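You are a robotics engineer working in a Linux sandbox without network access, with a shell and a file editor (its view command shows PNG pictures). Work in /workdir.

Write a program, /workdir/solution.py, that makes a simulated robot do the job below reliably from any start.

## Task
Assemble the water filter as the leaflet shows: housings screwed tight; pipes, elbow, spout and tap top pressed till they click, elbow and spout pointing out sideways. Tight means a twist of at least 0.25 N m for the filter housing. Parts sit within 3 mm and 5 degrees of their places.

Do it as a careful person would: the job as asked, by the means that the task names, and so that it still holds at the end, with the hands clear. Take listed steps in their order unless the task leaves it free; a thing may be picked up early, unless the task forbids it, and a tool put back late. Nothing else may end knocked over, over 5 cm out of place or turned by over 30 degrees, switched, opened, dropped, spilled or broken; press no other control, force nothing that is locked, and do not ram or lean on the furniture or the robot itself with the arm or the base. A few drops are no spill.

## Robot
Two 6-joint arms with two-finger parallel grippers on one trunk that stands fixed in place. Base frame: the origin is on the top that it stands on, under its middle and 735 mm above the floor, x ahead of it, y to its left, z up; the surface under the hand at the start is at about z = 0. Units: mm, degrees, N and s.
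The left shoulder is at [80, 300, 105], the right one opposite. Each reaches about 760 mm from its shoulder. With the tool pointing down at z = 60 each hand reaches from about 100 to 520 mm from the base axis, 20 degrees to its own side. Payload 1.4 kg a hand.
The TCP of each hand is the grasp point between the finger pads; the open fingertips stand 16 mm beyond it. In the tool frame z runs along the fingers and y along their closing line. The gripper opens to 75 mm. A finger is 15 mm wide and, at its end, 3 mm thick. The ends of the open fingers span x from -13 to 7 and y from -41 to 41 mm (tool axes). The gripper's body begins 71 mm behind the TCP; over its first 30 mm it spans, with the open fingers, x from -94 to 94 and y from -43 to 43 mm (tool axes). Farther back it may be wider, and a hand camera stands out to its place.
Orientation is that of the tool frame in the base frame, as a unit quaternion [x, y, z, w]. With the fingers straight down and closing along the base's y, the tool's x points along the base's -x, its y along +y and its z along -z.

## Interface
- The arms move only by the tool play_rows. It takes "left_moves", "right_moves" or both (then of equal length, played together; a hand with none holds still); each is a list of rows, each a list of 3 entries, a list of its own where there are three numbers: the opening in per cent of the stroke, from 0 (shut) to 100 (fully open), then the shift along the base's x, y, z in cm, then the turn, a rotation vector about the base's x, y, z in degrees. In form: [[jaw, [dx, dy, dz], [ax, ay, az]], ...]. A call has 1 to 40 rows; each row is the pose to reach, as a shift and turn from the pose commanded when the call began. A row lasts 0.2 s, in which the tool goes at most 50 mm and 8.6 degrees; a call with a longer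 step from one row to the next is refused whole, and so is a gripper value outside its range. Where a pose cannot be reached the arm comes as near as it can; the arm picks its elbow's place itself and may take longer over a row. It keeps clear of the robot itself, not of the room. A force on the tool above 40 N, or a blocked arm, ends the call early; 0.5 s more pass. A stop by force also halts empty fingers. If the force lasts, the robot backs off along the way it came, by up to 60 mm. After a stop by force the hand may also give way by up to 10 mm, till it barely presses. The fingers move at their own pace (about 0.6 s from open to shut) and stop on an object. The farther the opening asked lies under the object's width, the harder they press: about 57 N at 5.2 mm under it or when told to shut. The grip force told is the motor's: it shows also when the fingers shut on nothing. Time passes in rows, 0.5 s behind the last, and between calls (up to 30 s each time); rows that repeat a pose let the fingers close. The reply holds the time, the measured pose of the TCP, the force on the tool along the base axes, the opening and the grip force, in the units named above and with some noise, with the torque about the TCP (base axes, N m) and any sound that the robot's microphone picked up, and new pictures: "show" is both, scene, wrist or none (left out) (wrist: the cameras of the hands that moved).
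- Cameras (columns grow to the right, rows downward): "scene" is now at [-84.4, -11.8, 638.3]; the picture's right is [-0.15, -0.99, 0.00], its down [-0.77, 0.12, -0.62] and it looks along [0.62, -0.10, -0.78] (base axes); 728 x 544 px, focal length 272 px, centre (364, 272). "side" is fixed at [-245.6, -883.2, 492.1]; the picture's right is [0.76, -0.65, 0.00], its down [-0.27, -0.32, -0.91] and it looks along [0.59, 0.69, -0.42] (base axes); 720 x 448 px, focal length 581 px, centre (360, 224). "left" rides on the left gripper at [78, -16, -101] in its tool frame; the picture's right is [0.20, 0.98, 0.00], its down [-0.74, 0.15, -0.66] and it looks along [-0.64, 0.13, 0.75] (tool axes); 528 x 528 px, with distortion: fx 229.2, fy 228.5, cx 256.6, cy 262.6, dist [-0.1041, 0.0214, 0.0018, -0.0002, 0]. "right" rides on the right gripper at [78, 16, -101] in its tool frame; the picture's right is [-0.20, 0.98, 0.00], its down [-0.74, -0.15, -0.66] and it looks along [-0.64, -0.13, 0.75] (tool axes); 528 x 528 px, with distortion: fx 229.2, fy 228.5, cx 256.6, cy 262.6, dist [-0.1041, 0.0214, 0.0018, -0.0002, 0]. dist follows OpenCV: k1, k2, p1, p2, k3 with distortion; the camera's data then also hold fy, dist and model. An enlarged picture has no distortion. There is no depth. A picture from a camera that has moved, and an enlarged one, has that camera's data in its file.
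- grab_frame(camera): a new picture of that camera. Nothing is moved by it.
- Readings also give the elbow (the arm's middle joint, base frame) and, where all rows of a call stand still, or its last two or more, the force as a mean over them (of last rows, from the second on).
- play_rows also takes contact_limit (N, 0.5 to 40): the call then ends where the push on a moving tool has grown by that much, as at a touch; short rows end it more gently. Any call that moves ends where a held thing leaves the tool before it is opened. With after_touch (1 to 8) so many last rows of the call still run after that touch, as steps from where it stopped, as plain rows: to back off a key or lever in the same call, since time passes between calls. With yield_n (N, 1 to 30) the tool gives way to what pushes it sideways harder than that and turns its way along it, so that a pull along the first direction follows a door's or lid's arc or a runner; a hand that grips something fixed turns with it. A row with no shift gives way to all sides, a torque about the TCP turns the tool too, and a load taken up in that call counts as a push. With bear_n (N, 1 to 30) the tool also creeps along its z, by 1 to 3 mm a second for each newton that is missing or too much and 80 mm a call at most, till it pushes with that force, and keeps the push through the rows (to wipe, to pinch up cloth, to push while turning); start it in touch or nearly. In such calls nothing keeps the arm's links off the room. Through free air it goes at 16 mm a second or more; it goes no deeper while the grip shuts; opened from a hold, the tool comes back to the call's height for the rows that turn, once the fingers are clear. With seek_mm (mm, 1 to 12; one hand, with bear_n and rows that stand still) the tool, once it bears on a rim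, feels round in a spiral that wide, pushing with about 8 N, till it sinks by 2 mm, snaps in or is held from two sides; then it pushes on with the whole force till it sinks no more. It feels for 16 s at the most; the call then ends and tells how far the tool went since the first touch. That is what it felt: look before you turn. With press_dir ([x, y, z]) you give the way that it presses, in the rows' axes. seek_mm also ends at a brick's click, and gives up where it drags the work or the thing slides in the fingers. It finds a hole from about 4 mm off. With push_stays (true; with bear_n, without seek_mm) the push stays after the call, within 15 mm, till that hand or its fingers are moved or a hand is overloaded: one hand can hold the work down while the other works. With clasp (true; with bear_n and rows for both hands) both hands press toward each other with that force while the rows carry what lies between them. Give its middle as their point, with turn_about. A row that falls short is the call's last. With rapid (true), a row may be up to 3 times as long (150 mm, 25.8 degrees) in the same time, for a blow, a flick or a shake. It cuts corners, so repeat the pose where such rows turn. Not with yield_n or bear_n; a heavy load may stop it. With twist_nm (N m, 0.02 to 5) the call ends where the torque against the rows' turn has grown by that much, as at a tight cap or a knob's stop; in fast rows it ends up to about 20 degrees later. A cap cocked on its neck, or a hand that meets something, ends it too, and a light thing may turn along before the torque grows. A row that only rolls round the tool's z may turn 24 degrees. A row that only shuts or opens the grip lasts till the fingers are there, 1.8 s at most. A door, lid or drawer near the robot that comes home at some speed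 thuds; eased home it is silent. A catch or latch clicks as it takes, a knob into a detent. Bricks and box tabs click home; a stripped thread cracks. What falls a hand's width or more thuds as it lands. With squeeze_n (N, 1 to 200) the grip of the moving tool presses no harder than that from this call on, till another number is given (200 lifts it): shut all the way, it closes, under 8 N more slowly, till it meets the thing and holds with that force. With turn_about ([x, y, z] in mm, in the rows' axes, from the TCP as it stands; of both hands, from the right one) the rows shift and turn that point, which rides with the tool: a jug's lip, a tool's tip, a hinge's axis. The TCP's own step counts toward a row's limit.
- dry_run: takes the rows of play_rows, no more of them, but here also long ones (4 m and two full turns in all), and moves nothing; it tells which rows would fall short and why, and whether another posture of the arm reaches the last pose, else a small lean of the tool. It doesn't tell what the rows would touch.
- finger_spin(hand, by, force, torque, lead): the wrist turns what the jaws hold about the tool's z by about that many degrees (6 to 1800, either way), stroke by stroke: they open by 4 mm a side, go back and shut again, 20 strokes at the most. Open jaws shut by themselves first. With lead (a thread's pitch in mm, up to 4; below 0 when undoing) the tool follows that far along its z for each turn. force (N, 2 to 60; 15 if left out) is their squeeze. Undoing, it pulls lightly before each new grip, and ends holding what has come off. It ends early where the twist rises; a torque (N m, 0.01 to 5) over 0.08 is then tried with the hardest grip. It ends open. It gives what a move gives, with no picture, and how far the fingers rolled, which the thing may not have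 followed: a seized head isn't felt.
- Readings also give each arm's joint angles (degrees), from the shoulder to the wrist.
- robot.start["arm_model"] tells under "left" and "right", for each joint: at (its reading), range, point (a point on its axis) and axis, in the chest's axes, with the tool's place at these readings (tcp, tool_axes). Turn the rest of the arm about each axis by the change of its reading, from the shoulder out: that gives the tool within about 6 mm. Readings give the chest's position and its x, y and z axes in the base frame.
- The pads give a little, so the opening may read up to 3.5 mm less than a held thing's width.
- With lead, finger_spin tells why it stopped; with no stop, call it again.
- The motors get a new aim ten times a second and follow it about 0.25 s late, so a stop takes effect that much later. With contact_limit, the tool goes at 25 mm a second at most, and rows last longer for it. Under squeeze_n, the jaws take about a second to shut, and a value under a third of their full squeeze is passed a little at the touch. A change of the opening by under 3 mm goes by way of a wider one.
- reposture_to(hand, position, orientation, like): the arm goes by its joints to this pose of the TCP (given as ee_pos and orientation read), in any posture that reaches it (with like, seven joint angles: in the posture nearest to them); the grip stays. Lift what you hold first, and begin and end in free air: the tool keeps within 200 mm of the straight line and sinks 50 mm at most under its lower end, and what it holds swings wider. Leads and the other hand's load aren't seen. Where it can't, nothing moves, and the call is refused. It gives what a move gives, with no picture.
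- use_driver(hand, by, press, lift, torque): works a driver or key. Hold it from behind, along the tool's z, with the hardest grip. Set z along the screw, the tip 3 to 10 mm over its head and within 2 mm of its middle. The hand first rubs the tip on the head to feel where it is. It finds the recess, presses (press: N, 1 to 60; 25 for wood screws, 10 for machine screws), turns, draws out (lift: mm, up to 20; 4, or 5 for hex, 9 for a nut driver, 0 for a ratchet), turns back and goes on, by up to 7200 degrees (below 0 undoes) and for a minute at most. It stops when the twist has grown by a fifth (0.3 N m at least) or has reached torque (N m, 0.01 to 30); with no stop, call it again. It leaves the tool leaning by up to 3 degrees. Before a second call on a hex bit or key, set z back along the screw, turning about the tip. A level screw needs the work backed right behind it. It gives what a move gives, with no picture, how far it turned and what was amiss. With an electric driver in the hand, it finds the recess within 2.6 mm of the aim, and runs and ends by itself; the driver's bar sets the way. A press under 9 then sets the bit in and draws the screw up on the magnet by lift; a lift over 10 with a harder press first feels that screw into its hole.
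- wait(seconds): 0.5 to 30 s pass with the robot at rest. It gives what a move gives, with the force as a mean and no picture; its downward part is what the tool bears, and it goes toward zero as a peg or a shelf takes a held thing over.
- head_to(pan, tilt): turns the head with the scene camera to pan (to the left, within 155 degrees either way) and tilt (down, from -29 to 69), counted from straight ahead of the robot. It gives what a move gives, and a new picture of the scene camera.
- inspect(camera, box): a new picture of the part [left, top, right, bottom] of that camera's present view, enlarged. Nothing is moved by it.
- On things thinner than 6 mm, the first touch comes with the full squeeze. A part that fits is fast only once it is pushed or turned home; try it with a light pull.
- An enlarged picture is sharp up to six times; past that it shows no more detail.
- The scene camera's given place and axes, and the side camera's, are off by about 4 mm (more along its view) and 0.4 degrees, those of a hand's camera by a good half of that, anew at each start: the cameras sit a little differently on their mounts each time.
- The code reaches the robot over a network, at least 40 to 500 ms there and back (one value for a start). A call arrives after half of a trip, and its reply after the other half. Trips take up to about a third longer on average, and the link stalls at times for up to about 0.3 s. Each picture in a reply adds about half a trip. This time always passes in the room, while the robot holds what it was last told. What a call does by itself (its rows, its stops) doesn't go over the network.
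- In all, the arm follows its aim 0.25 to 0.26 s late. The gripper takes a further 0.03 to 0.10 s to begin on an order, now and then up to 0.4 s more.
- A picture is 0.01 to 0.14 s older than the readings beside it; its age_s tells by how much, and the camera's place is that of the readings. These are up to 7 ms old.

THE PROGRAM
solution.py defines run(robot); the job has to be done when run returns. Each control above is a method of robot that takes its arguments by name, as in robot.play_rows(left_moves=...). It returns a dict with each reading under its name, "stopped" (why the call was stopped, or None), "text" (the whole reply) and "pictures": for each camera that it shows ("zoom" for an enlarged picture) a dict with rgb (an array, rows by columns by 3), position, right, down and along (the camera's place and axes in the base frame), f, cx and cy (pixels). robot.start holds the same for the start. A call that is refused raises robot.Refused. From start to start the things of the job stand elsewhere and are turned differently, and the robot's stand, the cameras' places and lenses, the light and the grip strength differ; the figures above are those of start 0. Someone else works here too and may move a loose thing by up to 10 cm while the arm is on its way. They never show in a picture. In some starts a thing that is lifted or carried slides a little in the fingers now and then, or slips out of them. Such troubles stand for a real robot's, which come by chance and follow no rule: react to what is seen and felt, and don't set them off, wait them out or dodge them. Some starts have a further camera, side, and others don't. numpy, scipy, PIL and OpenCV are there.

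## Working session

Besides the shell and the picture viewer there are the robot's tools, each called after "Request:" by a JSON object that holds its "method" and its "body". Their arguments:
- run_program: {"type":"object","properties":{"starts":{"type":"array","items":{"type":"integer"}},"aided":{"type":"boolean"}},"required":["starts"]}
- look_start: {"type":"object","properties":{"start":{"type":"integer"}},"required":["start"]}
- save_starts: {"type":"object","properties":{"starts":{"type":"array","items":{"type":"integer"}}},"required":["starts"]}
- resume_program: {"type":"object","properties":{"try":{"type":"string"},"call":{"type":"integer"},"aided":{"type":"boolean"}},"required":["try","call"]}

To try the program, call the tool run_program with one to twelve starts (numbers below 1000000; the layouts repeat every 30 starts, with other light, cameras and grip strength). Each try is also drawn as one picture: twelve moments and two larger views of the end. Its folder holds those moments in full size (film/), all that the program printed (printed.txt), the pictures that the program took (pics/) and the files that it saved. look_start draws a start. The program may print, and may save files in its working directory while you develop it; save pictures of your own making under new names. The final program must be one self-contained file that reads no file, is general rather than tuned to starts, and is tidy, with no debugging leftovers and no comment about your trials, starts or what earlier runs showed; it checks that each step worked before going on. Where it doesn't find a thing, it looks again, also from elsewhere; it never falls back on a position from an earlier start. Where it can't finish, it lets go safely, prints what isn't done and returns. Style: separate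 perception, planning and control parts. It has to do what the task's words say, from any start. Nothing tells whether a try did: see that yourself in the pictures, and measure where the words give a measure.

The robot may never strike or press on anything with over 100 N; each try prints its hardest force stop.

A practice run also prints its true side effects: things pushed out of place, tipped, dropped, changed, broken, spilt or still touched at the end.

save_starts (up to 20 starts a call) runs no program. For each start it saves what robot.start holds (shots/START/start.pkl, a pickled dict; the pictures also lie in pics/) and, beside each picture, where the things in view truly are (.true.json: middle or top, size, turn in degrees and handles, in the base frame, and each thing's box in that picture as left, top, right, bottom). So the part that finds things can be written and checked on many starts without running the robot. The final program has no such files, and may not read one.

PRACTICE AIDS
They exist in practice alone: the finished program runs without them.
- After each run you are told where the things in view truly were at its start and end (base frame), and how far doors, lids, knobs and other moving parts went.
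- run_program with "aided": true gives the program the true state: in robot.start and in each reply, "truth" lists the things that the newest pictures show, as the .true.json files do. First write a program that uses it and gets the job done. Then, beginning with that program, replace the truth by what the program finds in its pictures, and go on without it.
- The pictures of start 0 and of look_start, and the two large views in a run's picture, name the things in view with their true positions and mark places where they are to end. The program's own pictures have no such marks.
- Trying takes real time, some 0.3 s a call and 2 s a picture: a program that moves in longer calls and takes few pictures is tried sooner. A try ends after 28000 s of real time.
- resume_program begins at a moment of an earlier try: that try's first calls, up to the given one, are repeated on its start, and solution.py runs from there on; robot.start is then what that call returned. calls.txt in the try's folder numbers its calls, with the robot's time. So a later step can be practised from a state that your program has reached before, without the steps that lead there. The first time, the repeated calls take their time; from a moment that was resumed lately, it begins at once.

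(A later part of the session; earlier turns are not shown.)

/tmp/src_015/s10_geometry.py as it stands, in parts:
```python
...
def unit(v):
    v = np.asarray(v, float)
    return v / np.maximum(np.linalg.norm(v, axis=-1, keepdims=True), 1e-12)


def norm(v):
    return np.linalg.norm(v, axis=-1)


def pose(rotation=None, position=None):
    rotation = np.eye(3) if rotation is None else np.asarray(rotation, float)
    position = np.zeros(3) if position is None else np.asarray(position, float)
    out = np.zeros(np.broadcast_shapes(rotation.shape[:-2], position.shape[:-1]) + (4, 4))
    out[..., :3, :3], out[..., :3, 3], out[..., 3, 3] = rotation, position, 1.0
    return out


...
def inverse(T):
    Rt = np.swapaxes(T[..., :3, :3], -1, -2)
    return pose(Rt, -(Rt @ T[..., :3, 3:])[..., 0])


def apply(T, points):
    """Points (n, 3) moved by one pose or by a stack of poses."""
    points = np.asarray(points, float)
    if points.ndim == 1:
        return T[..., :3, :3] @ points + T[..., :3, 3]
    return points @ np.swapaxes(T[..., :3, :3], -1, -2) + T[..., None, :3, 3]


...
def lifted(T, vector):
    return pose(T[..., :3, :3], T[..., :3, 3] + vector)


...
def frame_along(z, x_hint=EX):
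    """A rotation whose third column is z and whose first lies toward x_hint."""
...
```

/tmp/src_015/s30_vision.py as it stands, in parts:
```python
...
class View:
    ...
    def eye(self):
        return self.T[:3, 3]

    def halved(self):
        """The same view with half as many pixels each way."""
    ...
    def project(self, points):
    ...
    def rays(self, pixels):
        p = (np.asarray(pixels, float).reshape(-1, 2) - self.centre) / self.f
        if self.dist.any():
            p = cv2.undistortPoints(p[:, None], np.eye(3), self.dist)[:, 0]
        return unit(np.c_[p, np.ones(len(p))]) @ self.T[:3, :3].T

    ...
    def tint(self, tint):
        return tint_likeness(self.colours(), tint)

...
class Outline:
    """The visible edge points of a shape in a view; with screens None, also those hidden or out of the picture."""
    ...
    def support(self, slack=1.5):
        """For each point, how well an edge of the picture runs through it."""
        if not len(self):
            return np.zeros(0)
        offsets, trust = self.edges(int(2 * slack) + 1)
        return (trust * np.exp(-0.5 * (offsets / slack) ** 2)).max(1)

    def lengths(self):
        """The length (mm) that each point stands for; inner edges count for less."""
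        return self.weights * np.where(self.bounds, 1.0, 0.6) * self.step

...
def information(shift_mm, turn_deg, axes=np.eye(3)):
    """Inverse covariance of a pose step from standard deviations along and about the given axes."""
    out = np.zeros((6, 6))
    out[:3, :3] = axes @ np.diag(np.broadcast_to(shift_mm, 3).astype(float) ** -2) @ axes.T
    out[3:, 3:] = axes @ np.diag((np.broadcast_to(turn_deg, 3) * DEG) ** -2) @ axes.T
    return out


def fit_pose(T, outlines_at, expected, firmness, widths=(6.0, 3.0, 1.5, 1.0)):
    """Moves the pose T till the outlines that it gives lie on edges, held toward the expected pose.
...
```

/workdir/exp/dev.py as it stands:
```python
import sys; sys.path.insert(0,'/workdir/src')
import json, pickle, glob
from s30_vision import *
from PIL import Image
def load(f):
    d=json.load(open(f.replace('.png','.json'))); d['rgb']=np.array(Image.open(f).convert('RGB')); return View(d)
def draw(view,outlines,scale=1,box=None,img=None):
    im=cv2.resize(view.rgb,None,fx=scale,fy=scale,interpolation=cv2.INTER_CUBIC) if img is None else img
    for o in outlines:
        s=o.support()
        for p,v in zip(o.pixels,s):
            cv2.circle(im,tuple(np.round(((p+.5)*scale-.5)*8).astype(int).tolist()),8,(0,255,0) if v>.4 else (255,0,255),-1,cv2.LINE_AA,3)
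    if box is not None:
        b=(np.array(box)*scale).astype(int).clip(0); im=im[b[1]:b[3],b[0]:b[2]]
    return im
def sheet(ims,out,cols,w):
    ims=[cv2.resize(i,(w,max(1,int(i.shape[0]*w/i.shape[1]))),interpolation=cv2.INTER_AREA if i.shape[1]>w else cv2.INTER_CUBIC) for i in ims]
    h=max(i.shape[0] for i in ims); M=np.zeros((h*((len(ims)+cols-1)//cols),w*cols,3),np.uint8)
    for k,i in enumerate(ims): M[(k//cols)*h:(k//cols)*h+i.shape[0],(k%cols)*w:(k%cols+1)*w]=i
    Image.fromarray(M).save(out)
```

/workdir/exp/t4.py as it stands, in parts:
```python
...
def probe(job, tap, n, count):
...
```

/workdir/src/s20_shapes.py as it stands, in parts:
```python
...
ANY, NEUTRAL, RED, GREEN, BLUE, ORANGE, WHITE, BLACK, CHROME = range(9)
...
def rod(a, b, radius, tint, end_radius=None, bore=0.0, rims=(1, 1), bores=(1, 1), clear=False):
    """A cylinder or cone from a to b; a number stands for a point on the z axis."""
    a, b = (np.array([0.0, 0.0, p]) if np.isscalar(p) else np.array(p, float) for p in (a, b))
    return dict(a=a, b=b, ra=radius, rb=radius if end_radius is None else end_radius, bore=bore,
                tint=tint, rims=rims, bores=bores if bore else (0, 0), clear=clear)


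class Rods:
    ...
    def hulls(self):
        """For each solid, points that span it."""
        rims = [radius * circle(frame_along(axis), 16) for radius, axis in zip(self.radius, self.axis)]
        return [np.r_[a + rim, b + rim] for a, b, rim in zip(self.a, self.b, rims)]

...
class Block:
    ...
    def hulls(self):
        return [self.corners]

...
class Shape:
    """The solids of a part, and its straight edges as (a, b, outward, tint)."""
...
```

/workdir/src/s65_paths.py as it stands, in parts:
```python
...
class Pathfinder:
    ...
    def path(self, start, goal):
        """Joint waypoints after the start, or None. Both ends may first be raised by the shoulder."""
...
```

View /workdir/v/m.png

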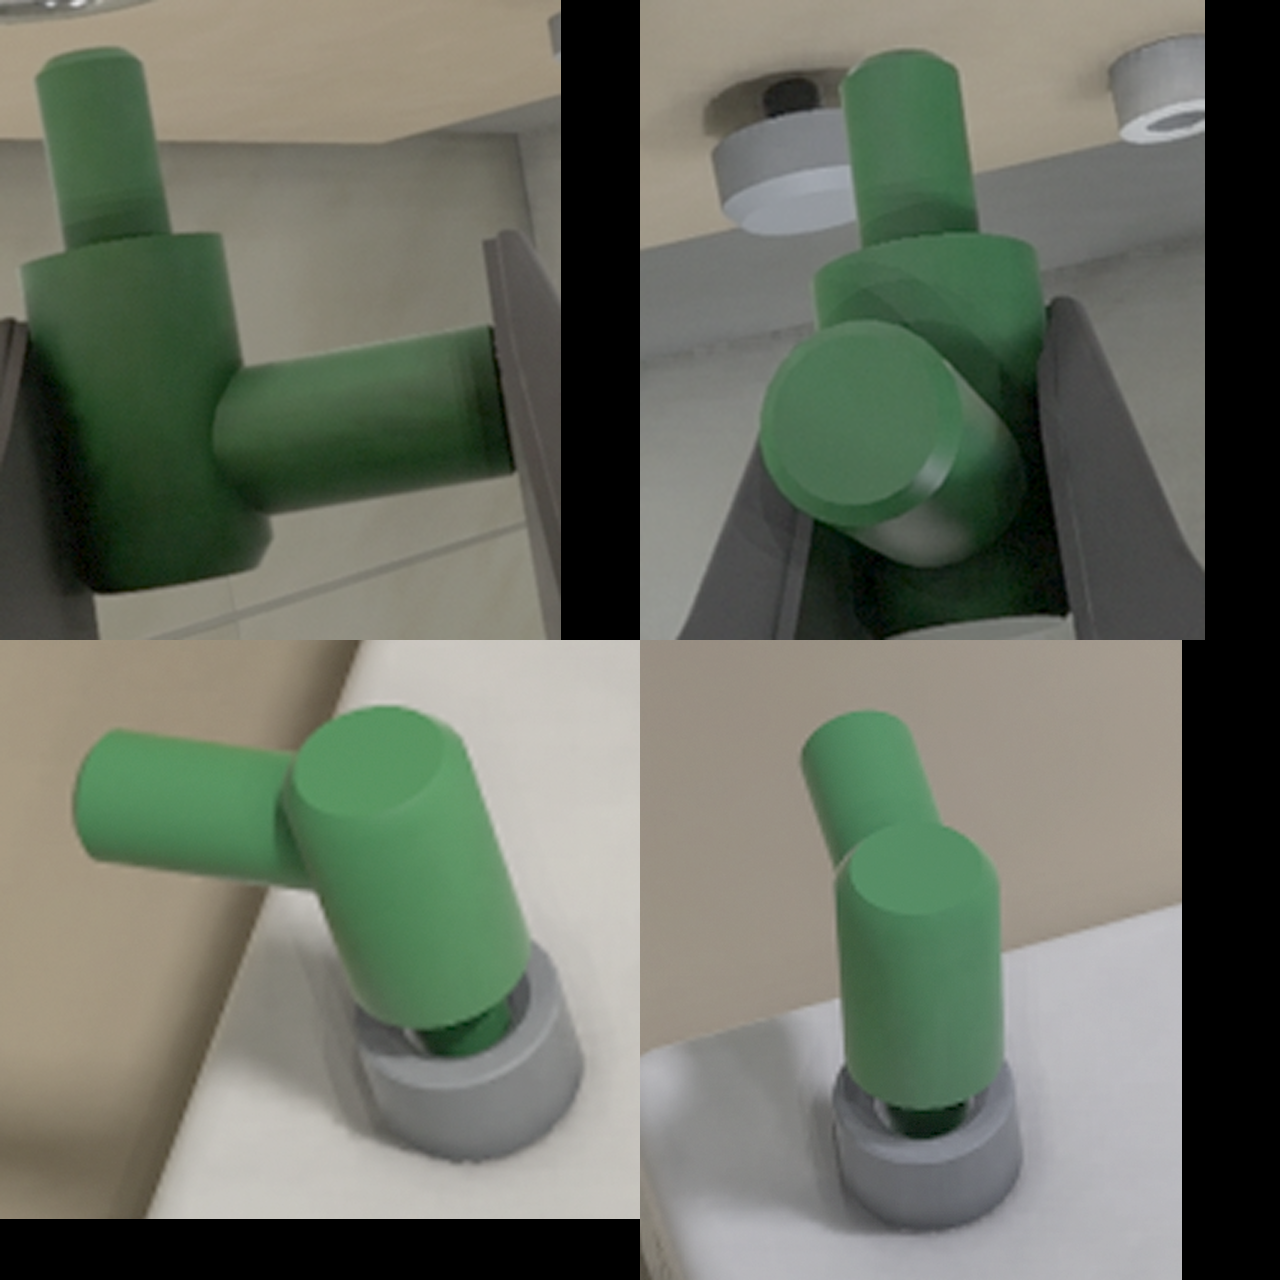

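```bash
cd /workdir/exp && cat > dim3.py <<'EOF'
import sys; sys.path.insert(0,'/workdir/src')
from dev import *
from s25_catalogue import *
from scipy.optimize import minimize
def make(p):
    r,top,bot,oz,orr,ol,rp,rt,h,c=p
    return Shape([rod(0,0.7,rp-.7,GREEN,rp,rims=(1,0)),rod(0.7,bot,rp,GREEN,rims=(1,0)),rod(bot,top-h,r,GREEN),rod(top-h,top,r,GREEN,rt,rims=(0,1)),
        rod((5,0,oz),(ol-c,0,oz),orr,GREEN,rims=(0,1)),rod((ol-c,0,oz),(ol,0,oz),orr,GREEN,orr-c,rims=(0,1))])
P=np.array([7.5,38,14,29,5.5,26.5,4,6,2,.8])
def init(v,depth=None):
    m=(v.tint(GREEN)>.5).astype(np.uint8); n,l,st,ce=cv2.connectedComponentsWithStats(m); k=1+st[1:,4].argmax(); m=(l==k)
    sh=make(P); ray=v.rays(ce[k])[0]; out=[]; s=max(1,int(np.sqrt(m.sum())/22))
    ms=cv2.resize(m.astype(np.float32),None,fx=1/s,fy=1/s,interpolation=cv2.INTER_AREA)>.5
    def mask(T):
        a=np.zeros(ms.shape,np.uint8)
        for hull in sh.rods.hulls(): cv2.fillConvexPoly(a,cv2.convexHull(((v.project(apply(T,hull))+.5)/s*8-4).round().astype(np.int32)),1,8,3)
        return a>0
    for R in Rotation.random(1500,random_state=1).as_matrix():
        d=v.f[0]*np.sqrt(520/m.sum()); T=pose(R,v.eye+ray*d-R@sh.middle)
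        for _ in range(2):
            a=mask(T); ys,xs=np.nonzero(a)
            if len(xs)==0: break
            c=(np.array([xs.mean(),ys.mean()])+.5)*s-.5; mid=apply(T,sh.middle); dd=norm(mid-v.eye)
            T=lifted(T,(v.rays(ce[k])[0]-v.rays(c)[0])*dd+unit(mid-v.eye)*dd*(np.sqrt(a.sum()/ms.sum())*.96-1))
        a=mask(T); out.append(((a&ms).sum()/(a|ms).sum(),T))
    out.sort(key=lambda e:-e[0]); fits=[]
    for _,T in out[:14]:
        T=fit(v,sh,T,(16,10,6,4,2.5,1.5)); fits.append((score(v,sh,T),T))
    return max(fits,key=lambda e:e[0])[1]
def fit(v,sh,T,w,depth=None):
    C=pose(position=sh.middle); E=T@C; I=information(30,30)
    if depth: E=pose(E[:3,:3],v.eye+unit(E[:3,3]-v.eye)*depth); I=information((30,30,.05),30,frame_along(unit(E[:3,3]-v.eye)))
    return fit_pose(E,lambda M:[Outline(v,sh,M@inverse(C))],E,I,w)[0]@inverse(C)
def score(v,sh,T):
    o=Outline(v,sh,T); return (o.support(max(1.2,.17/o.size))*o.lengths()).sum()/o.lengths().sum()
r='/workdir/runs/016_start'
data=[[r+'10/pics/551_zoom.png',(306,252,69)],[r+'17/pics/530_zoom.png',(409,-72,68)],[r+'10/pics/313_zoom.png',None],[r+'2/pics/291_zoom.png',None]]
import re
for s,tags in ((14,(41,44,62)),(6,(52,)),(10,(45,48)),(15,(68,)),(1,(106,107)),(2,(44,45))):
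    ims=sorted(glob.glob(f'{r}{s}/pics/*_zoom.png'))
    for t in tags:
        d=np.array(Image.open(f'{r}{s}/dbg/{t:03d}.jpg').resize((24,24),Image.BOX),float)
        key=lambda f:np.abs(np.array(Image.open(f).convert('RGB').resize((24,24),Image.BOX),float)-d).mean()
        data.append([min((f for f in ims if Image.open(f).size==(528,528)),key=key),None])
D=[]
for f,at in data:
    v=load(f)
    if at is not None: v=v.halved()
    D.append([v,init(v),None if at is None else norm(np.array(at)-v.eye)])
for it in range(6):
    sh=make(P)
    for d in D: d[1]=fit(d[0],sh,d[1],(3,2,1.3,1),d[2])
    def tot(P):
        sh=make(P); return sum(score(v,sh,T)*(3 if dep else 1) for v,T,dep in D)
    for k in range(10):
        P[k]+=max((tot(P+np.eye(10)[k]*x),x) for x in np.array([-.5,-.25,-.1,0,.1,.25,.5])*(.5 if k in(0,4,6,9) else 1))[1]
    print(P.round(2).tolist(),round(tot(P),3),flush=True)
sh=make(P); ims=[]
for v,T,dep in D:
    if dep: print('free depth',norm(apply(fit(v,sh,T,(3,2,1.3,1)),sh.middle)-v.eye),dep)
    o=Outline(v,sh,T); c=o.pixels.mean(0); h=28/o.size; ims.append(draw(v,[o],2,(*(c-h),*(c+h))))
sheet(ims,'/workdir/v/m.png',5,300); print([round(score(v,sh,T),2) for v,T,_ in D])
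EOF
OMP_NUM_THREADS=1 timeout 560 python3 dim3.py
```

```text
[7.45, 38.1, 13.9, 29.0, 5.45, 26.5, 3.95, 6.0, 1.75, 0.85] 11.619
[7.4, 38.1, 13.9, 29.0, 5.4, 26.5, 3.9, 6.1, 1.65, 0.9] 11.937
[7.4, 38.1, 13.9, 29.0, 5.4, 26.5, 3.85, 6.1, 1.65, 0.95] 12.061
[7.35, 38.1, 13.9, 29.0, 5.4, 26.5, 3.85, 6.1, 1.55, 0.95] 12.094
[7.35, 38.1, 13.9, 29.0, 5.35, 26.5, 3.85, 6.1, 1.55, 0.95] 12.106
[7.35, 38.1, 13.9, 29.0, 5.35, 26.5, 3.85, 6.1, 1.55, 0.95] 12.114
free depth 742.6716573839661 730.8953687088188
free depth 752.5428331879134 757.1025690089818
[np.float64(0.64), np.float64(0.47), np.float64(0.51), np.float64(0.55), np.float64(0.75), np.float64(0.63), np.float64(0.62), np.float64(0.71), np.float64(0.73), np.float64(0.75), np.float64(0.75), np.float64(0.74), np.float64(0.7), np.float64(0.74), np.float64(0.61)]
```

View /workdir/v/m.png

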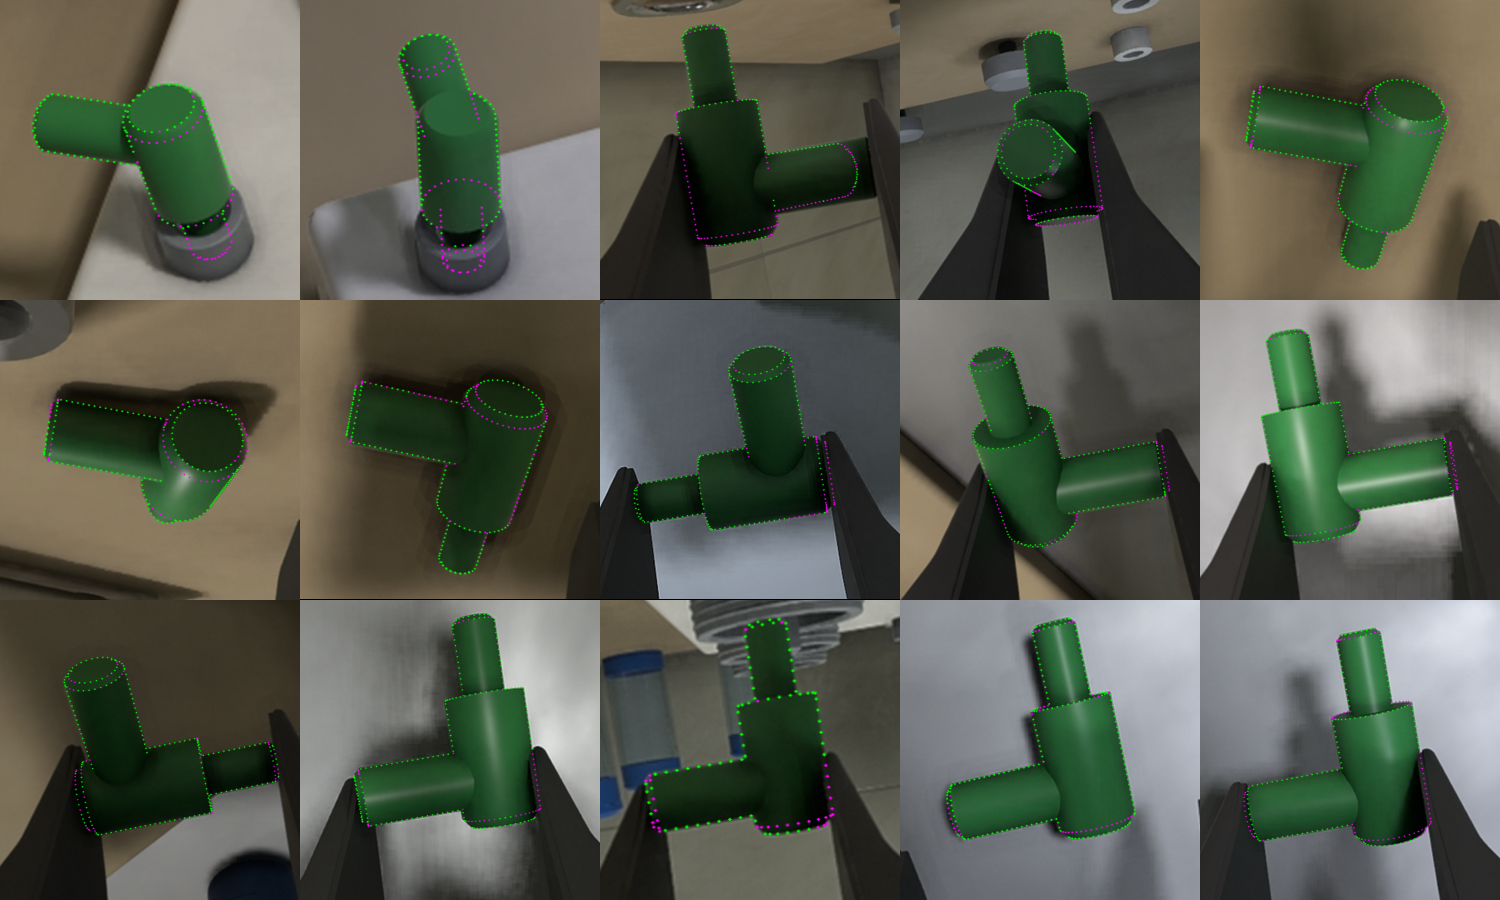

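```bash
cd /workdir/exp
python3 - <<'EOF'
import pickle,glob,re,collections,numpy as np
D=sum([pickle.load(open(f,'rb')) for f in glob.glob('/workdir/runs/016_start*/probe.pkl')],[])
print(len(D)); print(D[0][6]); 
c=collections.Counter(re.sub(r'[\d.]+','N',d[6])[:260] for d in D)
for k,v in c.most_common(8): print(v,k)
EOF
W=400 grep -vE "glide|   sight|patterns" ../runs/016_start17/log.txt | head -30 | cut -c1-420
```

```text
1052
every row is in reach
584 every row is in reach
43 right hand would fall short: row N, N, N (row N: the arm would meet the other arm; short by N mm and N degrees; no clear posture reaches the last pose from here)
30 right hand would fall short: row N, N, N (row N: the arm would meet the other arm; short by N mm and N degrees; no clear posture reaches the last pose from here; it does with the tool turned by [N, N, N] degrees about the base axes)
30 right hand would fall short: row N (row N: the arm would meet the robot's body; short by N mm and N degrees; no clear posture reaches the last pose from here; it does with the tool turned by [-N, N, N] degrees about the base axes)
29 right hand would fall short: row N, N (row N: the arm would meet the robot's body; short by N mm and N degrees; no clear posture reaches the last pose from here)
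27 left hand would fall short: row N, N, N (row N: the arm would meet the other arm; short by N mm and N degrees; no clear posture reaches the last pose from here)
27 right hand would fall short: row N (row N: the arm would meet the robot's body; short by N mm and N degrees; no clear posture reaches the last pose from here)
22 right hand would fall short: row N, N (row N: the arm would meet the other arm; short by N mm and N degrees; no clear posture reaches the last pose from here; it does with the tool turned by [N, N, N] degrees about the base axes)
   tiles #1
survey (hous[395,175,74]0.55 hous[537,62,73]0.51 oran[184,62,50]0.86 seal[270,-424,22]0.90 seal[270,-509,22]0.88 seal[270,-594,22]0.82 elbo[375,-462,18]0.66 link[417,-684,17]0.71 link[180,-256,17]0.64 tap[436,-262,22]0.68 whit[198,245,50]0.84 blac[409,69,62]0.91 spou[295,-253,25]0.54 top[509,133,23]0.80 top[169,145,11]0.74 top[379,264,12]0.56 hous[539,212,73]0.49 trim[174,-52,20]0.43) missing ()
   look prior 0.02 -50.20 ()
   not there False #15
   look prior 0.11 -13.57 ()
   not there False #16
   examined trim ring (0.00 0.00) moved [0.00 0.00 0.00] 0.00
  search [544.0 -121.5 24.0] missing (trim ring) #17 [call 34 t 97 cpu 33 mem 327]
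  search [147.0 -716.5 12.0] missing (trim ring) #18 [call 36 t 106 cpu 34 mem 327]
   look prior 0.21 -9.49 ()
   not there False #19
   look prior 0.12 -32.08 ()
   not there False #20
   examined trim ring (0.00 0.00) moved [0.00 0.00 0.00] 0.00
  search [368.7 -343.3 24.0] missing (trim ring) #21 [call 43 t 122 cpu 37 mem 327]
   look prior 0.22 -13.17 ()
   not there False #22
   look prior 0.22 -15.01 ((0.41 13.16))
   look prior 0.09 -46.27 ((0.42 13.33))
   examined trim ring (0.00 0.79 0.80) moved [19.6 -12.8 20.9] 43.25
  search [345.4 30.3 26.7] missing () #25 [call 52 t 149 cpu 39 mem 327]
OFFSET 8.00
VIA link pipe True [call 54 t 155 cpu 43 mem 327]
  leg right 9.23 stop tilt 22 > 23 w 53.00 at [417.4 -684.4 17.4] [call 54 t 155 cpu 43 mem 327]
   look prior 0.50 45.20 ((0.55 59.83))
   examined link pipe (1.11) moved [-2.02 1.70 -4.56] 1.01
 TROUBLE the fingers met something on their way [call 60 t 189 cpu 43 mem 327]
   tiles #27
survey (hous[395,175,74]0.55 hous[537,62,73]0.51 oran[184,62,50]0.86 seal[270,-424,22]0.90 seal[270,-509,22]0.88 seal[270,-594,22]0.82 elbo[375,-462,18]0.66 link[415,-683,13]0.71 link[180,-256,17]0.64 tap[436,-262,22]0.68 whit[198,245,50]0.84 blac[409,69,62]0.91 spou[295,-253,25]0.54 top[509,133,23]0.80 top[169,145,11]0.74 top[379,264,12]0.56 hous[539,212,73]0.49 trim[672,61,26]0.53) missing ()
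STEP 12 link pipe [call 73 t 195 cpu 45 mem 327]
```

```bash
cd /workdir && wc -l src/*.py && cat src/s10_geometry.py src/s20_shapes.py
```

```text
    55 src/devlog.py
   184 src/s10_geometry.py
   221 src/s20_shapes.py
   245 src/s25_catalogue.py
   299 src/s30_vision.py
   465 src/s40_finding.py
   135 src/s50_calibration.py
   478 src/s60_grasps.py
   110 src/s65_paths.py
   209 src/s70_arm.py
   256 src/s80_eyes.py
   441 src/s85_hands.py
   230 src/s90_job.py
  3328 total
import contextlib
import copy
import functools
import itertools
import math
import re
import time  #DEV

import cv2
import numpy as np
from scipy.spatial import ConvexHull
from scipy.spatial.transform import Rotation

# ======================================================================================
# GEOMETRY: poses are 4 x 4 matrices in millimetres; most helpers take stacks of them.
# ======================================================================================

DEG = math.pi / 180.0
EX, EY, EZ = np.eye(3)


def unit(v):
    v = np.asarray(v, float)
    return v / np.maximum(np.linalg.norm(v, axis=-1, keepdims=True), 1e-12)


def norm(v):
    return np.linalg.norm(v, axis=-1)


def pose(rotation=None, position=None):
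    rotation = np.eye(3) if rotation is None else np.asarray(rotation, float)
    position = np.zeros(3) if position is None else np.asarray(position, float)
    out = np.zeros(np.broadcast_shapes(rotation.shape[:-2], position.shape[:-1]) + (4, 4))
    out[..., :3, :3], out[..., :3, 3], out[..., 3, 3] = rotation, position, 1.0
    return out


def shift(x=0.0, y=0.0, z=0.0):
    return pose(position=np.stack(np.broadcast_arrays(x, y, z), -1))


def turn(axis, angle):
    """Rotation about the coordinate axis 0, 1 or 2."""
    angle = np.asarray(angle, float)
    out = np.zeros(angle.shape + (4, 4))
    i, j = (axis + 1) % 3, (axis + 2) % 3
    out[..., axis, axis] = out[..., 3, 3] = 1.0
    out[..., i, i] = out[..., j, j] = np.cos(angle)
    out[..., j, i], out[..., i, j] = np.sin(angle), -np.sin(angle)
    return out


def inverse(T):
    Rt = np.swapaxes(T[..., :3, :3], -1, -2)
    return pose(Rt, -(Rt @ T[..., :3, 3:])[..., 0])


def apply(T, points):
    """Points (n, 3) moved by one pose or by a stack of poses."""
    points = np.asarray(points, float)
    if points.ndim == 1:
        return T[..., :3, :3] @ points + T[..., :3, 3]
    return points @ np.swapaxes(T[..., :3, :3], -1, -2) + T[..., None, :3, 3]


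def exp_rotation(vector):
    return cv2.Rodrigues(np.asarray(vector, float))[0]


def log_rotation(R):
    return Rotation.from_matrix(R).as_rotvec()


def nudged(T, step):
    """The pose shifted by step[:3] and turned about its own origin by step[3:], in outer axes."""
    return pose(exp_rotation(step[3:]) @ T[:3, :3], T[:3, 3] + step[:3])


def difference(A, B):
    """The step with nudged(B, step) == A."""
    return np.r_[A[:3, 3] - B[:3, 3], log_rotation(A[:3, :3] @ B[:3, :3].T)]


def between(A, B, share):
    return nudged(A, difference(B, A) * share)


def lifted(T, vector):
    return pose(T[..., :3, :3], T[..., :3, 3] + vector)


def angle_between(a, b):
    return np.arccos(np.clip(np.sum(unit(a) * unit(b), -1), -1.0, 1.0))


def wrap(angle):
    return (angle + math.pi) % (2 * math.pi) - math.pi


def frame_along(z, x_hint=EX):
    """A rotation whose third column is z and whose first lies toward x_hint."""
    z = unit(z)
    x = x_hint - z * (z @ x_hint)
    if norm(x) < 1e-6:
        x = np.cross(z, EY if abs(z[1]) < 0.9 else EX)
    x = unit(x)
    return np.stack([x, np.cross(z, x), z], 1)


# ======================================================================================
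# KINEMATICS: joints are (yaw, shoulder, elbow, pitch, swing, roll) in radians.
# ======================================================================================

HANDS = ("left", "right")
ARM_FOOT = {"left": np.array([60.0, 300.0, 0.0]), "right": np.array([60.0, -300.0, 0.0])}
LINKS = [(20.0, 0.0, 105.0), (0.0, 0.0, 264.0), (-60.0, 0.0, 245.0), (0.0, 0.0, 74.0), (0.0, 0.0, 0.0)]
WRIST_TO_TCP = np.array([44.0, 0.0, 166.3])
LINK_MASSES = [(1, (0, 0, 132), 1.3), (2, (-50, 0, 130), 1.0), (3, (0, 0, 50), 0.45), (4, (0, 0, 10), 0.4), (5, (0, 0, 80), 0.7)]
JOINT_AXES = (2, 1, 1, 1, 0, 2)
JOINT_LOW = np.array([-145.0, -88.0, 2.0, -88.0, -88.0, -118.0]) * DEG
JOINT_HIGH = np.array([145.0, 118.0, 175.0, 88.0, 88.0, 118.0]) * DEG


def other(hand):
    return "left" if hand == "right" else "right"


def link_frames(hand, q):
    """The frames behind each of the six joints, and the tool frame."""
    q = np.asarray(q, float)
    frames = [pose(position=ARM_FOOT[hand]) @ turn(2, q[..., 0])]
    for k in range(1, 6):
        frames.append(frames[-1] @ (pose(position=LINKS[k - 1]) @ turn(JOINT_AXES[k], q[..., k])))
    return frames + [frames[-1] @ pose(position=WRIST_TO_TCP)]


def forward(hand, q):
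    return link_frames(hand, q)[-1]


def solve_joints(hand, T, offsets=0.0):
    """Joints for tool poses, and how far they stay from their limits (below 0: out of reach).
    offsets: by how much the joints truly stand beyond their readings."""
    R = T[..., :3, :3]
    wrist = T[..., :3, 3] - R @ WRIST_TO_TCP - ARM_FOOT[hand]
    yaw = np.arctan2(wrist[..., 1], wrist[..., 0])
    M = turn(2, -yaw)[..., :3, :3] @ R
    pitch = np.arctan2(M[..., 0, 2], M[..., 2, 2])
    swing = np.arcsin(np.clip(-M[..., 1, 2], -1.0, 1.0))
    roll = np.arctan2(M[..., 1, 0], M[..., 1, 1])
    radius = np.hypot(wrist[..., 0], wrist[..., 1])
    out = radius - LINKS[0][0] - LINKS[3][2] * np.sin(pitch)
    up = wrist[..., 2] - LINKS[0][2] - LINKS[3][2] * np.cos(pitch)
    upper, fore = LINKS[1][2], math.hypot(LINKS[2][0], LINKS[2][2])
    cosine = (out ** 2 + up ** 2 - upper ** 2 - fore ** 2) / (2 * upper * fore)
    bend = np.arccos(np.clip(cosine, -1.0, 1.0))
    shoulder = np.arctan2(out, up) - np.arctan2(fore * np.sin(bend), upper + fore * np.cos(bend))
    elbow = bend + math.atan2(-LINKS[2][0], LINKS[2][2])
    q = np.stack([yaw, shoulder, elbow, wrap(pitch - shoulder - elbow), swing, roll], -1) - offsets
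    bend = np.where(cosine < 1.0, np.minimum(bend, bend + q[..., 2] - elbow), 0.0)
    margin = np.minimum(q - JOINT_LOW, JOINT_HIGH - q).min(-1)
    margin = np.minimum(margin, np.minimum(bend - 14 * DEG, (radius - 60.0) / 200.0))
    return q, np.minimum(margin, (76 * DEG - np.abs(swing)))


def joint_effects(hand, q, point):
    """How a point that rides with the tool moves (mm) and turns for each joint's motion: 6 x 6."""
    frames = link_frames(hand, q)
    axes = np.array([frame[:3, axis] for frame, axis in zip(frames, JOINT_AXES)])
    return np.c_[np.cross(axes, point - np.array([frame[:3, 3] for frame in frames[:6]])), axes].T


def gravity_torques(hand, q):
    """The torque (N m) that the arm's own weight puts on each joint."""
    frames, torques = link_frames(hand, q), np.zeros(6)
    for link, centre, mass in LINK_MASSES:
        lift = joint_effects(hand, q, apply(frames[link], centre))[2]
        torques[:link + 1] -= 9.81e-3 * mass * lift[:link + 1]
    return torques


def pose_from_reading(reading, hand):
    return pose(Rotation.from_quat(reading[hand + "_orientation"]).as_matrix(), reading[hand + "_ee_pos"])
from s10_geometry import *  #DEV

# ======================================================================================
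# SHAPES: every part is a set of round solids, which is all that the edge fitter needs.
# ======================================================================================

ANY, NEUTRAL, RED, GREEN, BLUE, ORANGE, WHITE, BLACK, CHROME = range(9)
VIVID = (RED, GREEN, BLUE, ORANGE)


def circle(axes, count):
    """Unit vectors round the third of the axes."""
    t = (np.arange(count) + 0.5) * 2 * math.pi / count
    return np.c_[np.cos(t), np.sin(t)] @ axes[:, :2].T


def rod(a, b, radius, tint, end_radius=None, bore=0.0, rims=(1, 1), bores=(1, 1), clear=False):
    """A cylinder or cone from a to b; a number stands for a point on the z axis."""
    a, b = (np.array([0.0, 0.0, p]) if np.isscalar(p) else np.array(p, float) for p in (a, b))
    return dict(a=a, b=b, ra=radius, rb=radius if end_radius is None else end_radius, bore=bore,
                tint=tint, rims=rims, bores=bores if bore else (0, 0), clear=clear)


class Rods:
    """Round solids as arrays, for sight lines and distances."""

    def __init__(self, a, b, radius, bore):
        self.a, self.b = np.reshape(a, (-1, 3)), np.reshape(b, (-1, 3))
        self.radius, self.bore = np.asarray(radius, float), np.asarray(bore, float)
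        self.length, self.axis = norm(self.b - self.a), unit(self.b - self.a)

    @staticmethod
    def of(solids):
        return Rods(*([solid[key] for solid in solids] for key in ("a", "b", "ra", "bore")))

    def moved(self, T):
        return Rods(apply(T, self.a), apply(T, self.b), self.radius, self.bore)

    def grown(self, margin):
        return Rods(self.a - margin * self.axis, self.b + margin * self.axis, self.radius + margin, self.bore)

    def subset(self, keep):
        return Rods(self.a[keep], self.b[keep], self.radius[keep], self.bore[keep])

    def hide(self, points, eye):
        """Which points lie behind a solid, seen from the eye."""
        if not len(self.a) or not len(points):
            return np.zeros(len(points), bool)
        ray, start = points - eye, eye - self.a
        along, height = ray @ self.axis.T, np.sum(start * self.axis, 1)
        along = np.where(np.abs(along) < 1e-6, 1e-6, along)
        t0, t1 = -height / along, (self.length - height) / along
        a = np.maximum(np.sum(ray * ray, 1)[:, None] - along ** 2, 1e-9)
        middle = -(ray @ start.T - along * height) / a
        miss = np.sum(start * start, 1) - height ** 2 - a * middle ** 2
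        half = np.sqrt(np.maximum(self.radius ** 2 - miss, 0.0) / a)
        enter = np.maximum(np.maximum(np.minimum(t0, t1), middle - half), 0.0)
        leave = np.minimum(np.minimum(np.maximum(t0, t1), middle + half), 1.0)
        hole = np.sqrt(np.maximum(self.bore ** 2 - miss, 0.0) / a)
        return ((leave > enter) & ((enter < middle - hole) | (leave > middle + hole))).any(1)

    def distance(self, points):
        """Signed distance of points (n, 3) from the nearest solid."""
        height = points @ self.axis.T - np.sum(self.a * self.axis, 1)
        square = np.sum(points ** 2, 1)[:, None] - 2 * points @ self.a.T + np.sum(self.a ** 2, 1)
        radial = np.sqrt(np.maximum(square - height ** 2, 0.0))
        hollow = np.where(self.bore > 8.0, self.bore, np.where(self.bore > 0.0, self.bore + 2.5, -1e3))
        out = np.maximum(radial - self.radius, hollow - radial)
        over = np.abs(height - self.length / 2) - self.length / 2
        return (np.sqrt(np.maximum(out, 0.0) ** 2 + np.maximum(over, 0.0) ** 2)
                + np.minimum(np.maximum(out, over), 0.0)).min(1)

    def hulls(self):
        """For each solid, points that span it."""
        rims = [radius * circle(frame_along(axis), 16) for radius, axis in zip(self.radius, self.axis)]
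        return [np.r_[a + rim, b + rim] for a, b, rim in zip(self.a, self.b, rims)]

    def bounds(self):
        spread = self.radius[:, None] * np.sqrt(np.maximum(1.0 - self.axis ** 2, 0.0))
        return (np.minimum(self.a, self.b) - spread).min(0), (np.maximum(self.a, self.b) + spread).max(0)


class Block:
    """A convex solid, by its corners and as the half spaces normal . x <= offset."""

    def __init__(self, corners, planes=None):
        self.corners = np.asarray(corners, float)
        if planes is None:
            faces = np.unique(ConvexHull(self.corners).equations.round(5), axis=0)
            planes = faces[:, :3], -faces[:, 3]
        self.normals, self.offsets = planes

    @staticmethod
    def box(low, high):
        return Block(list(itertools.product(*zip(low, high))))

    def moved(self, T):
        normals = self.normals @ T[:3, :3].T
        return Block(apply(T, self.corners), (normals, self.offsets + normals @ T[:3, 3]))

    def hide(self, points, eye):
        speed, room = (points - eye) @ self.normals.T, self.offsets - self.normals @ eye
        t = room / np.where(np.abs(speed) < 1e-9, 1e-9, speed)
        return np.where(speed < -1e-9, t, 0.0).max(1).clip(0.0) < np.where(speed < -1e-9, 1.0, t).min(1).clip(None, 1.0)

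    def distance(self, points):
        return (self.normals @ points.T - self.offsets[:, None]).max(0)

    def hulls(self):
        return [self.corners]

    def bounds(self):
        return self.corners.min(0), self.corners.max(0)


class Obstacles:
    """A set of Rods and Blocks."""

    def __init__(self, solids):
        self.solids = list(solids)
        self.low, self.high = np.reshape([solid.bounds() for solid in self.solids], (-1, 2, 3)).transpose(1, 0, 2)

    def gaps(self, points, radii=0.0, far=25.0):
        """The gap between each sphere (..., 3) and the nearest solid, up to far."""
        flat = points.reshape(-1, 3)
        gaps = np.full(len(flat), float(far))
        if not len(flat):
            return gaps.reshape(points.shape[:-1])
        radii = np.broadcast_to(radii, points.shape[:-1]).ravel()
        low, high = ((flat.T + sign * (radii + far)).astype(np.float32) for sign in (-1, 1))
        for k in np.nonzero((self.low < high.max(1)).all(1) & (self.high > low.min(1)).all(1))[0]:
            a, b = self.low[k].astype(np.float32), self.high[k].astype(np.float32)
            near = np.nonzero((low[2] < b[2]) & (low[1] < b[1]) & (high[1] > a[1])
                              & (low[0] < b[0]) & (high[0] > a[0]))[0]
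            if len(near):
                gaps[near] = np.minimum(gaps[near], self.solids[k].distance(flat[near]) - radii[near])
        return gaps.reshape(points.shape[:-1])


def thinned(points, spacing):
    """A subset that leaves none of the points farther away than spacing."""
    chosen, gaps = [], norm(points - points.mean(0)) + 1e3
    while gaps.max() > spacing:
        chosen.append(gaps.argmax())
        gaps = np.minimum(gaps, norm(points - points[chosen[-1]]))
    return points[chosen]


class Shape:
    """The solids of a part, and its straight edges as (a, b, outward, tint)."""

    def __init__(self, solids, lines=(), blocks=()):
        self.solids, self.lines, self.blocks = solids, lines, blocks
        get = lambda key: np.array([s[key] for s in solids])
        self.rods = Rods(get("a"), get("b"), (get("ra") + get("rb")) / 2, get("bore"))
        solid = ~get("clear")
        self.opaque = Rods(self.rods.a, self.rods.b, np.minimum(get("ra"), get("rb")), get("bore")).subset(solid)
        self._samples = {}
        self.tints = set(get("tint").tolist())
        self.skin = np.concatenate([a + t * (b - a) + radial * (ra + t * (rb - ra))
                                    for a, b, ra, rb in zip(get("a"), get("b"), get("ra"), get("rb"))
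                                    for radial in [circle(frame_along(b - a), max(8, int(1.5 * ra)))]
                                    for t in np.linspace(0.0, 1.0, 2 + round(norm(b - a) / 6))])
        self.middle = (self.skin.max(0) + self.skin.min(0)) / 2
        self.reach = norm(self.skin - self.middle).max()

    def samples(self, step):
        """Points on the creases, and stations along the round sides."""
        if step not in self._samples:
            creases, sides = [], []
            for s in self.solids:
                length, F = norm(s["b"] - s["a"]), frame_along(s["b"] - s["a"])
                for end, centre, outer, cap in ((0, s["a"], s["ra"], -F[:, 2]), (1, s["b"], s["rb"], F[:, 2])):
                    for radius, way, used in ((outer, 1.0, s["rims"][end]), (s["bore"], -1.0, s["bores"][end])):
                        if used:
                            n = max(8, int(2 * math.pi * radius / step))
                            radial = circle(F, n)
                            creases.append(np.c_[centre + radius * radial, np.cross(F[:, 2], radial), way * radial,
                                                 np.tile(cap, (n, 1)), np.full(n, s["tint"])])
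                n = max(1, round(length / step))
                if length > 1.8 and not s["clear"]:
                    t = ((np.arange(n) + 0.5) / n)[:, None]
                    sides.append(np.c_[s["a"] + t * (s["b"] - s["a"]), np.tile(F[:, 2], (n, 1)),
                                       s["ra"] + t * (s["rb"] - s["ra"]), np.full(n, (s["rb"] - s["ra"]) / length),
                                       np.full(n, s["tint"])])
            for a, b, outward, cap, tint in self.lines:
                a, b = np.array(a, float), np.array(b, float)
                n = max(2, int(norm(b - a) / step / 2))
                creases.append(np.c_[a + ((np.arange(n) + 0.5) / n)[:, None] * (b - a),
                                     np.tile(np.r_[unit(b - a), outward, cap, tint], (n, 1))])
            c, s = np.concatenate(creases), np.concatenate(sides)
            self._samples[step] = (
                dict(point=c[:, :3], tangent=c[:, 3:6], side=c[:, 6:9], cap=c[:, 9:12], tint=c[:, 12].astype(int)),
                dict(centre=s[:, :3], axis=s[:, 3:6], radius=s[:, 6:7], slope=s[:, 7:8], tint=s[:, 8].astype(int)))
        return self._samples[step]

    def outline(self, eye, step):
        """The edges seen from the eye (part frame): points, tangents, outward directions, tints, and
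        whether they bound the solid."""
        crease, side = self.samples(step)
        sight = unit(eye - crease["point"])
        side_seen, cap_seen = np.sum(sight * crease["side"], 1) > 0, np.sum(sight * crease["cap"], 1) > 0
        keep = side_seen | cap_seen
        to_eye = eye - side["centre"]
        to_eye = to_eye - side["axis"] * np.sum(to_eye * side["axis"], 1, keepdims=True)
        cosine = np.minimum(side["radius"] / np.maximum(norm(to_eye)[:, None], 1e-6), 1.0)
        front, across = unit(to_eye) * cosine, np.cross(side["axis"], unit(to_eye)) * np.sqrt(1 - cosine ** 2)
        seen = np.tile(cosine[:, 0] < 0.9, 2)
        radial = np.r_[front + across, front - across][seen]
        twice = lambda v: np.concatenate([v, v])[seen]
        points = np.r_[crease["point"][keep], twice(side["centre"]) + twice(side["radius"]) * radial]
        tangents = np.r_[crease["tangent"][keep], unit(twice(side["axis"]) + twice(side["slope"]) * radial)]
        outward = np.r_[unit(crease["side"] + crease["cap"])[keep], radial]
        lift = np.r_[crease["side"][keep] * 0.4, radial * 0.4]
        tints = np.r_[crease["tint"][keep], twice(side["tint"])]
        bounds = np.r_[(side_seen != cap_seen)[keep], np.ones(len(radial), bool)]
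        probe = points + lift + 0.6 * unit(eye - points)
        hidden = self.opaque.hide(probe, eye)
        for block in self.blocks:
            hidden |= block.hide(probe, eye)
        return tuple(v[~hidden] for v in (points, tangents, outward, tints, bounds))
```

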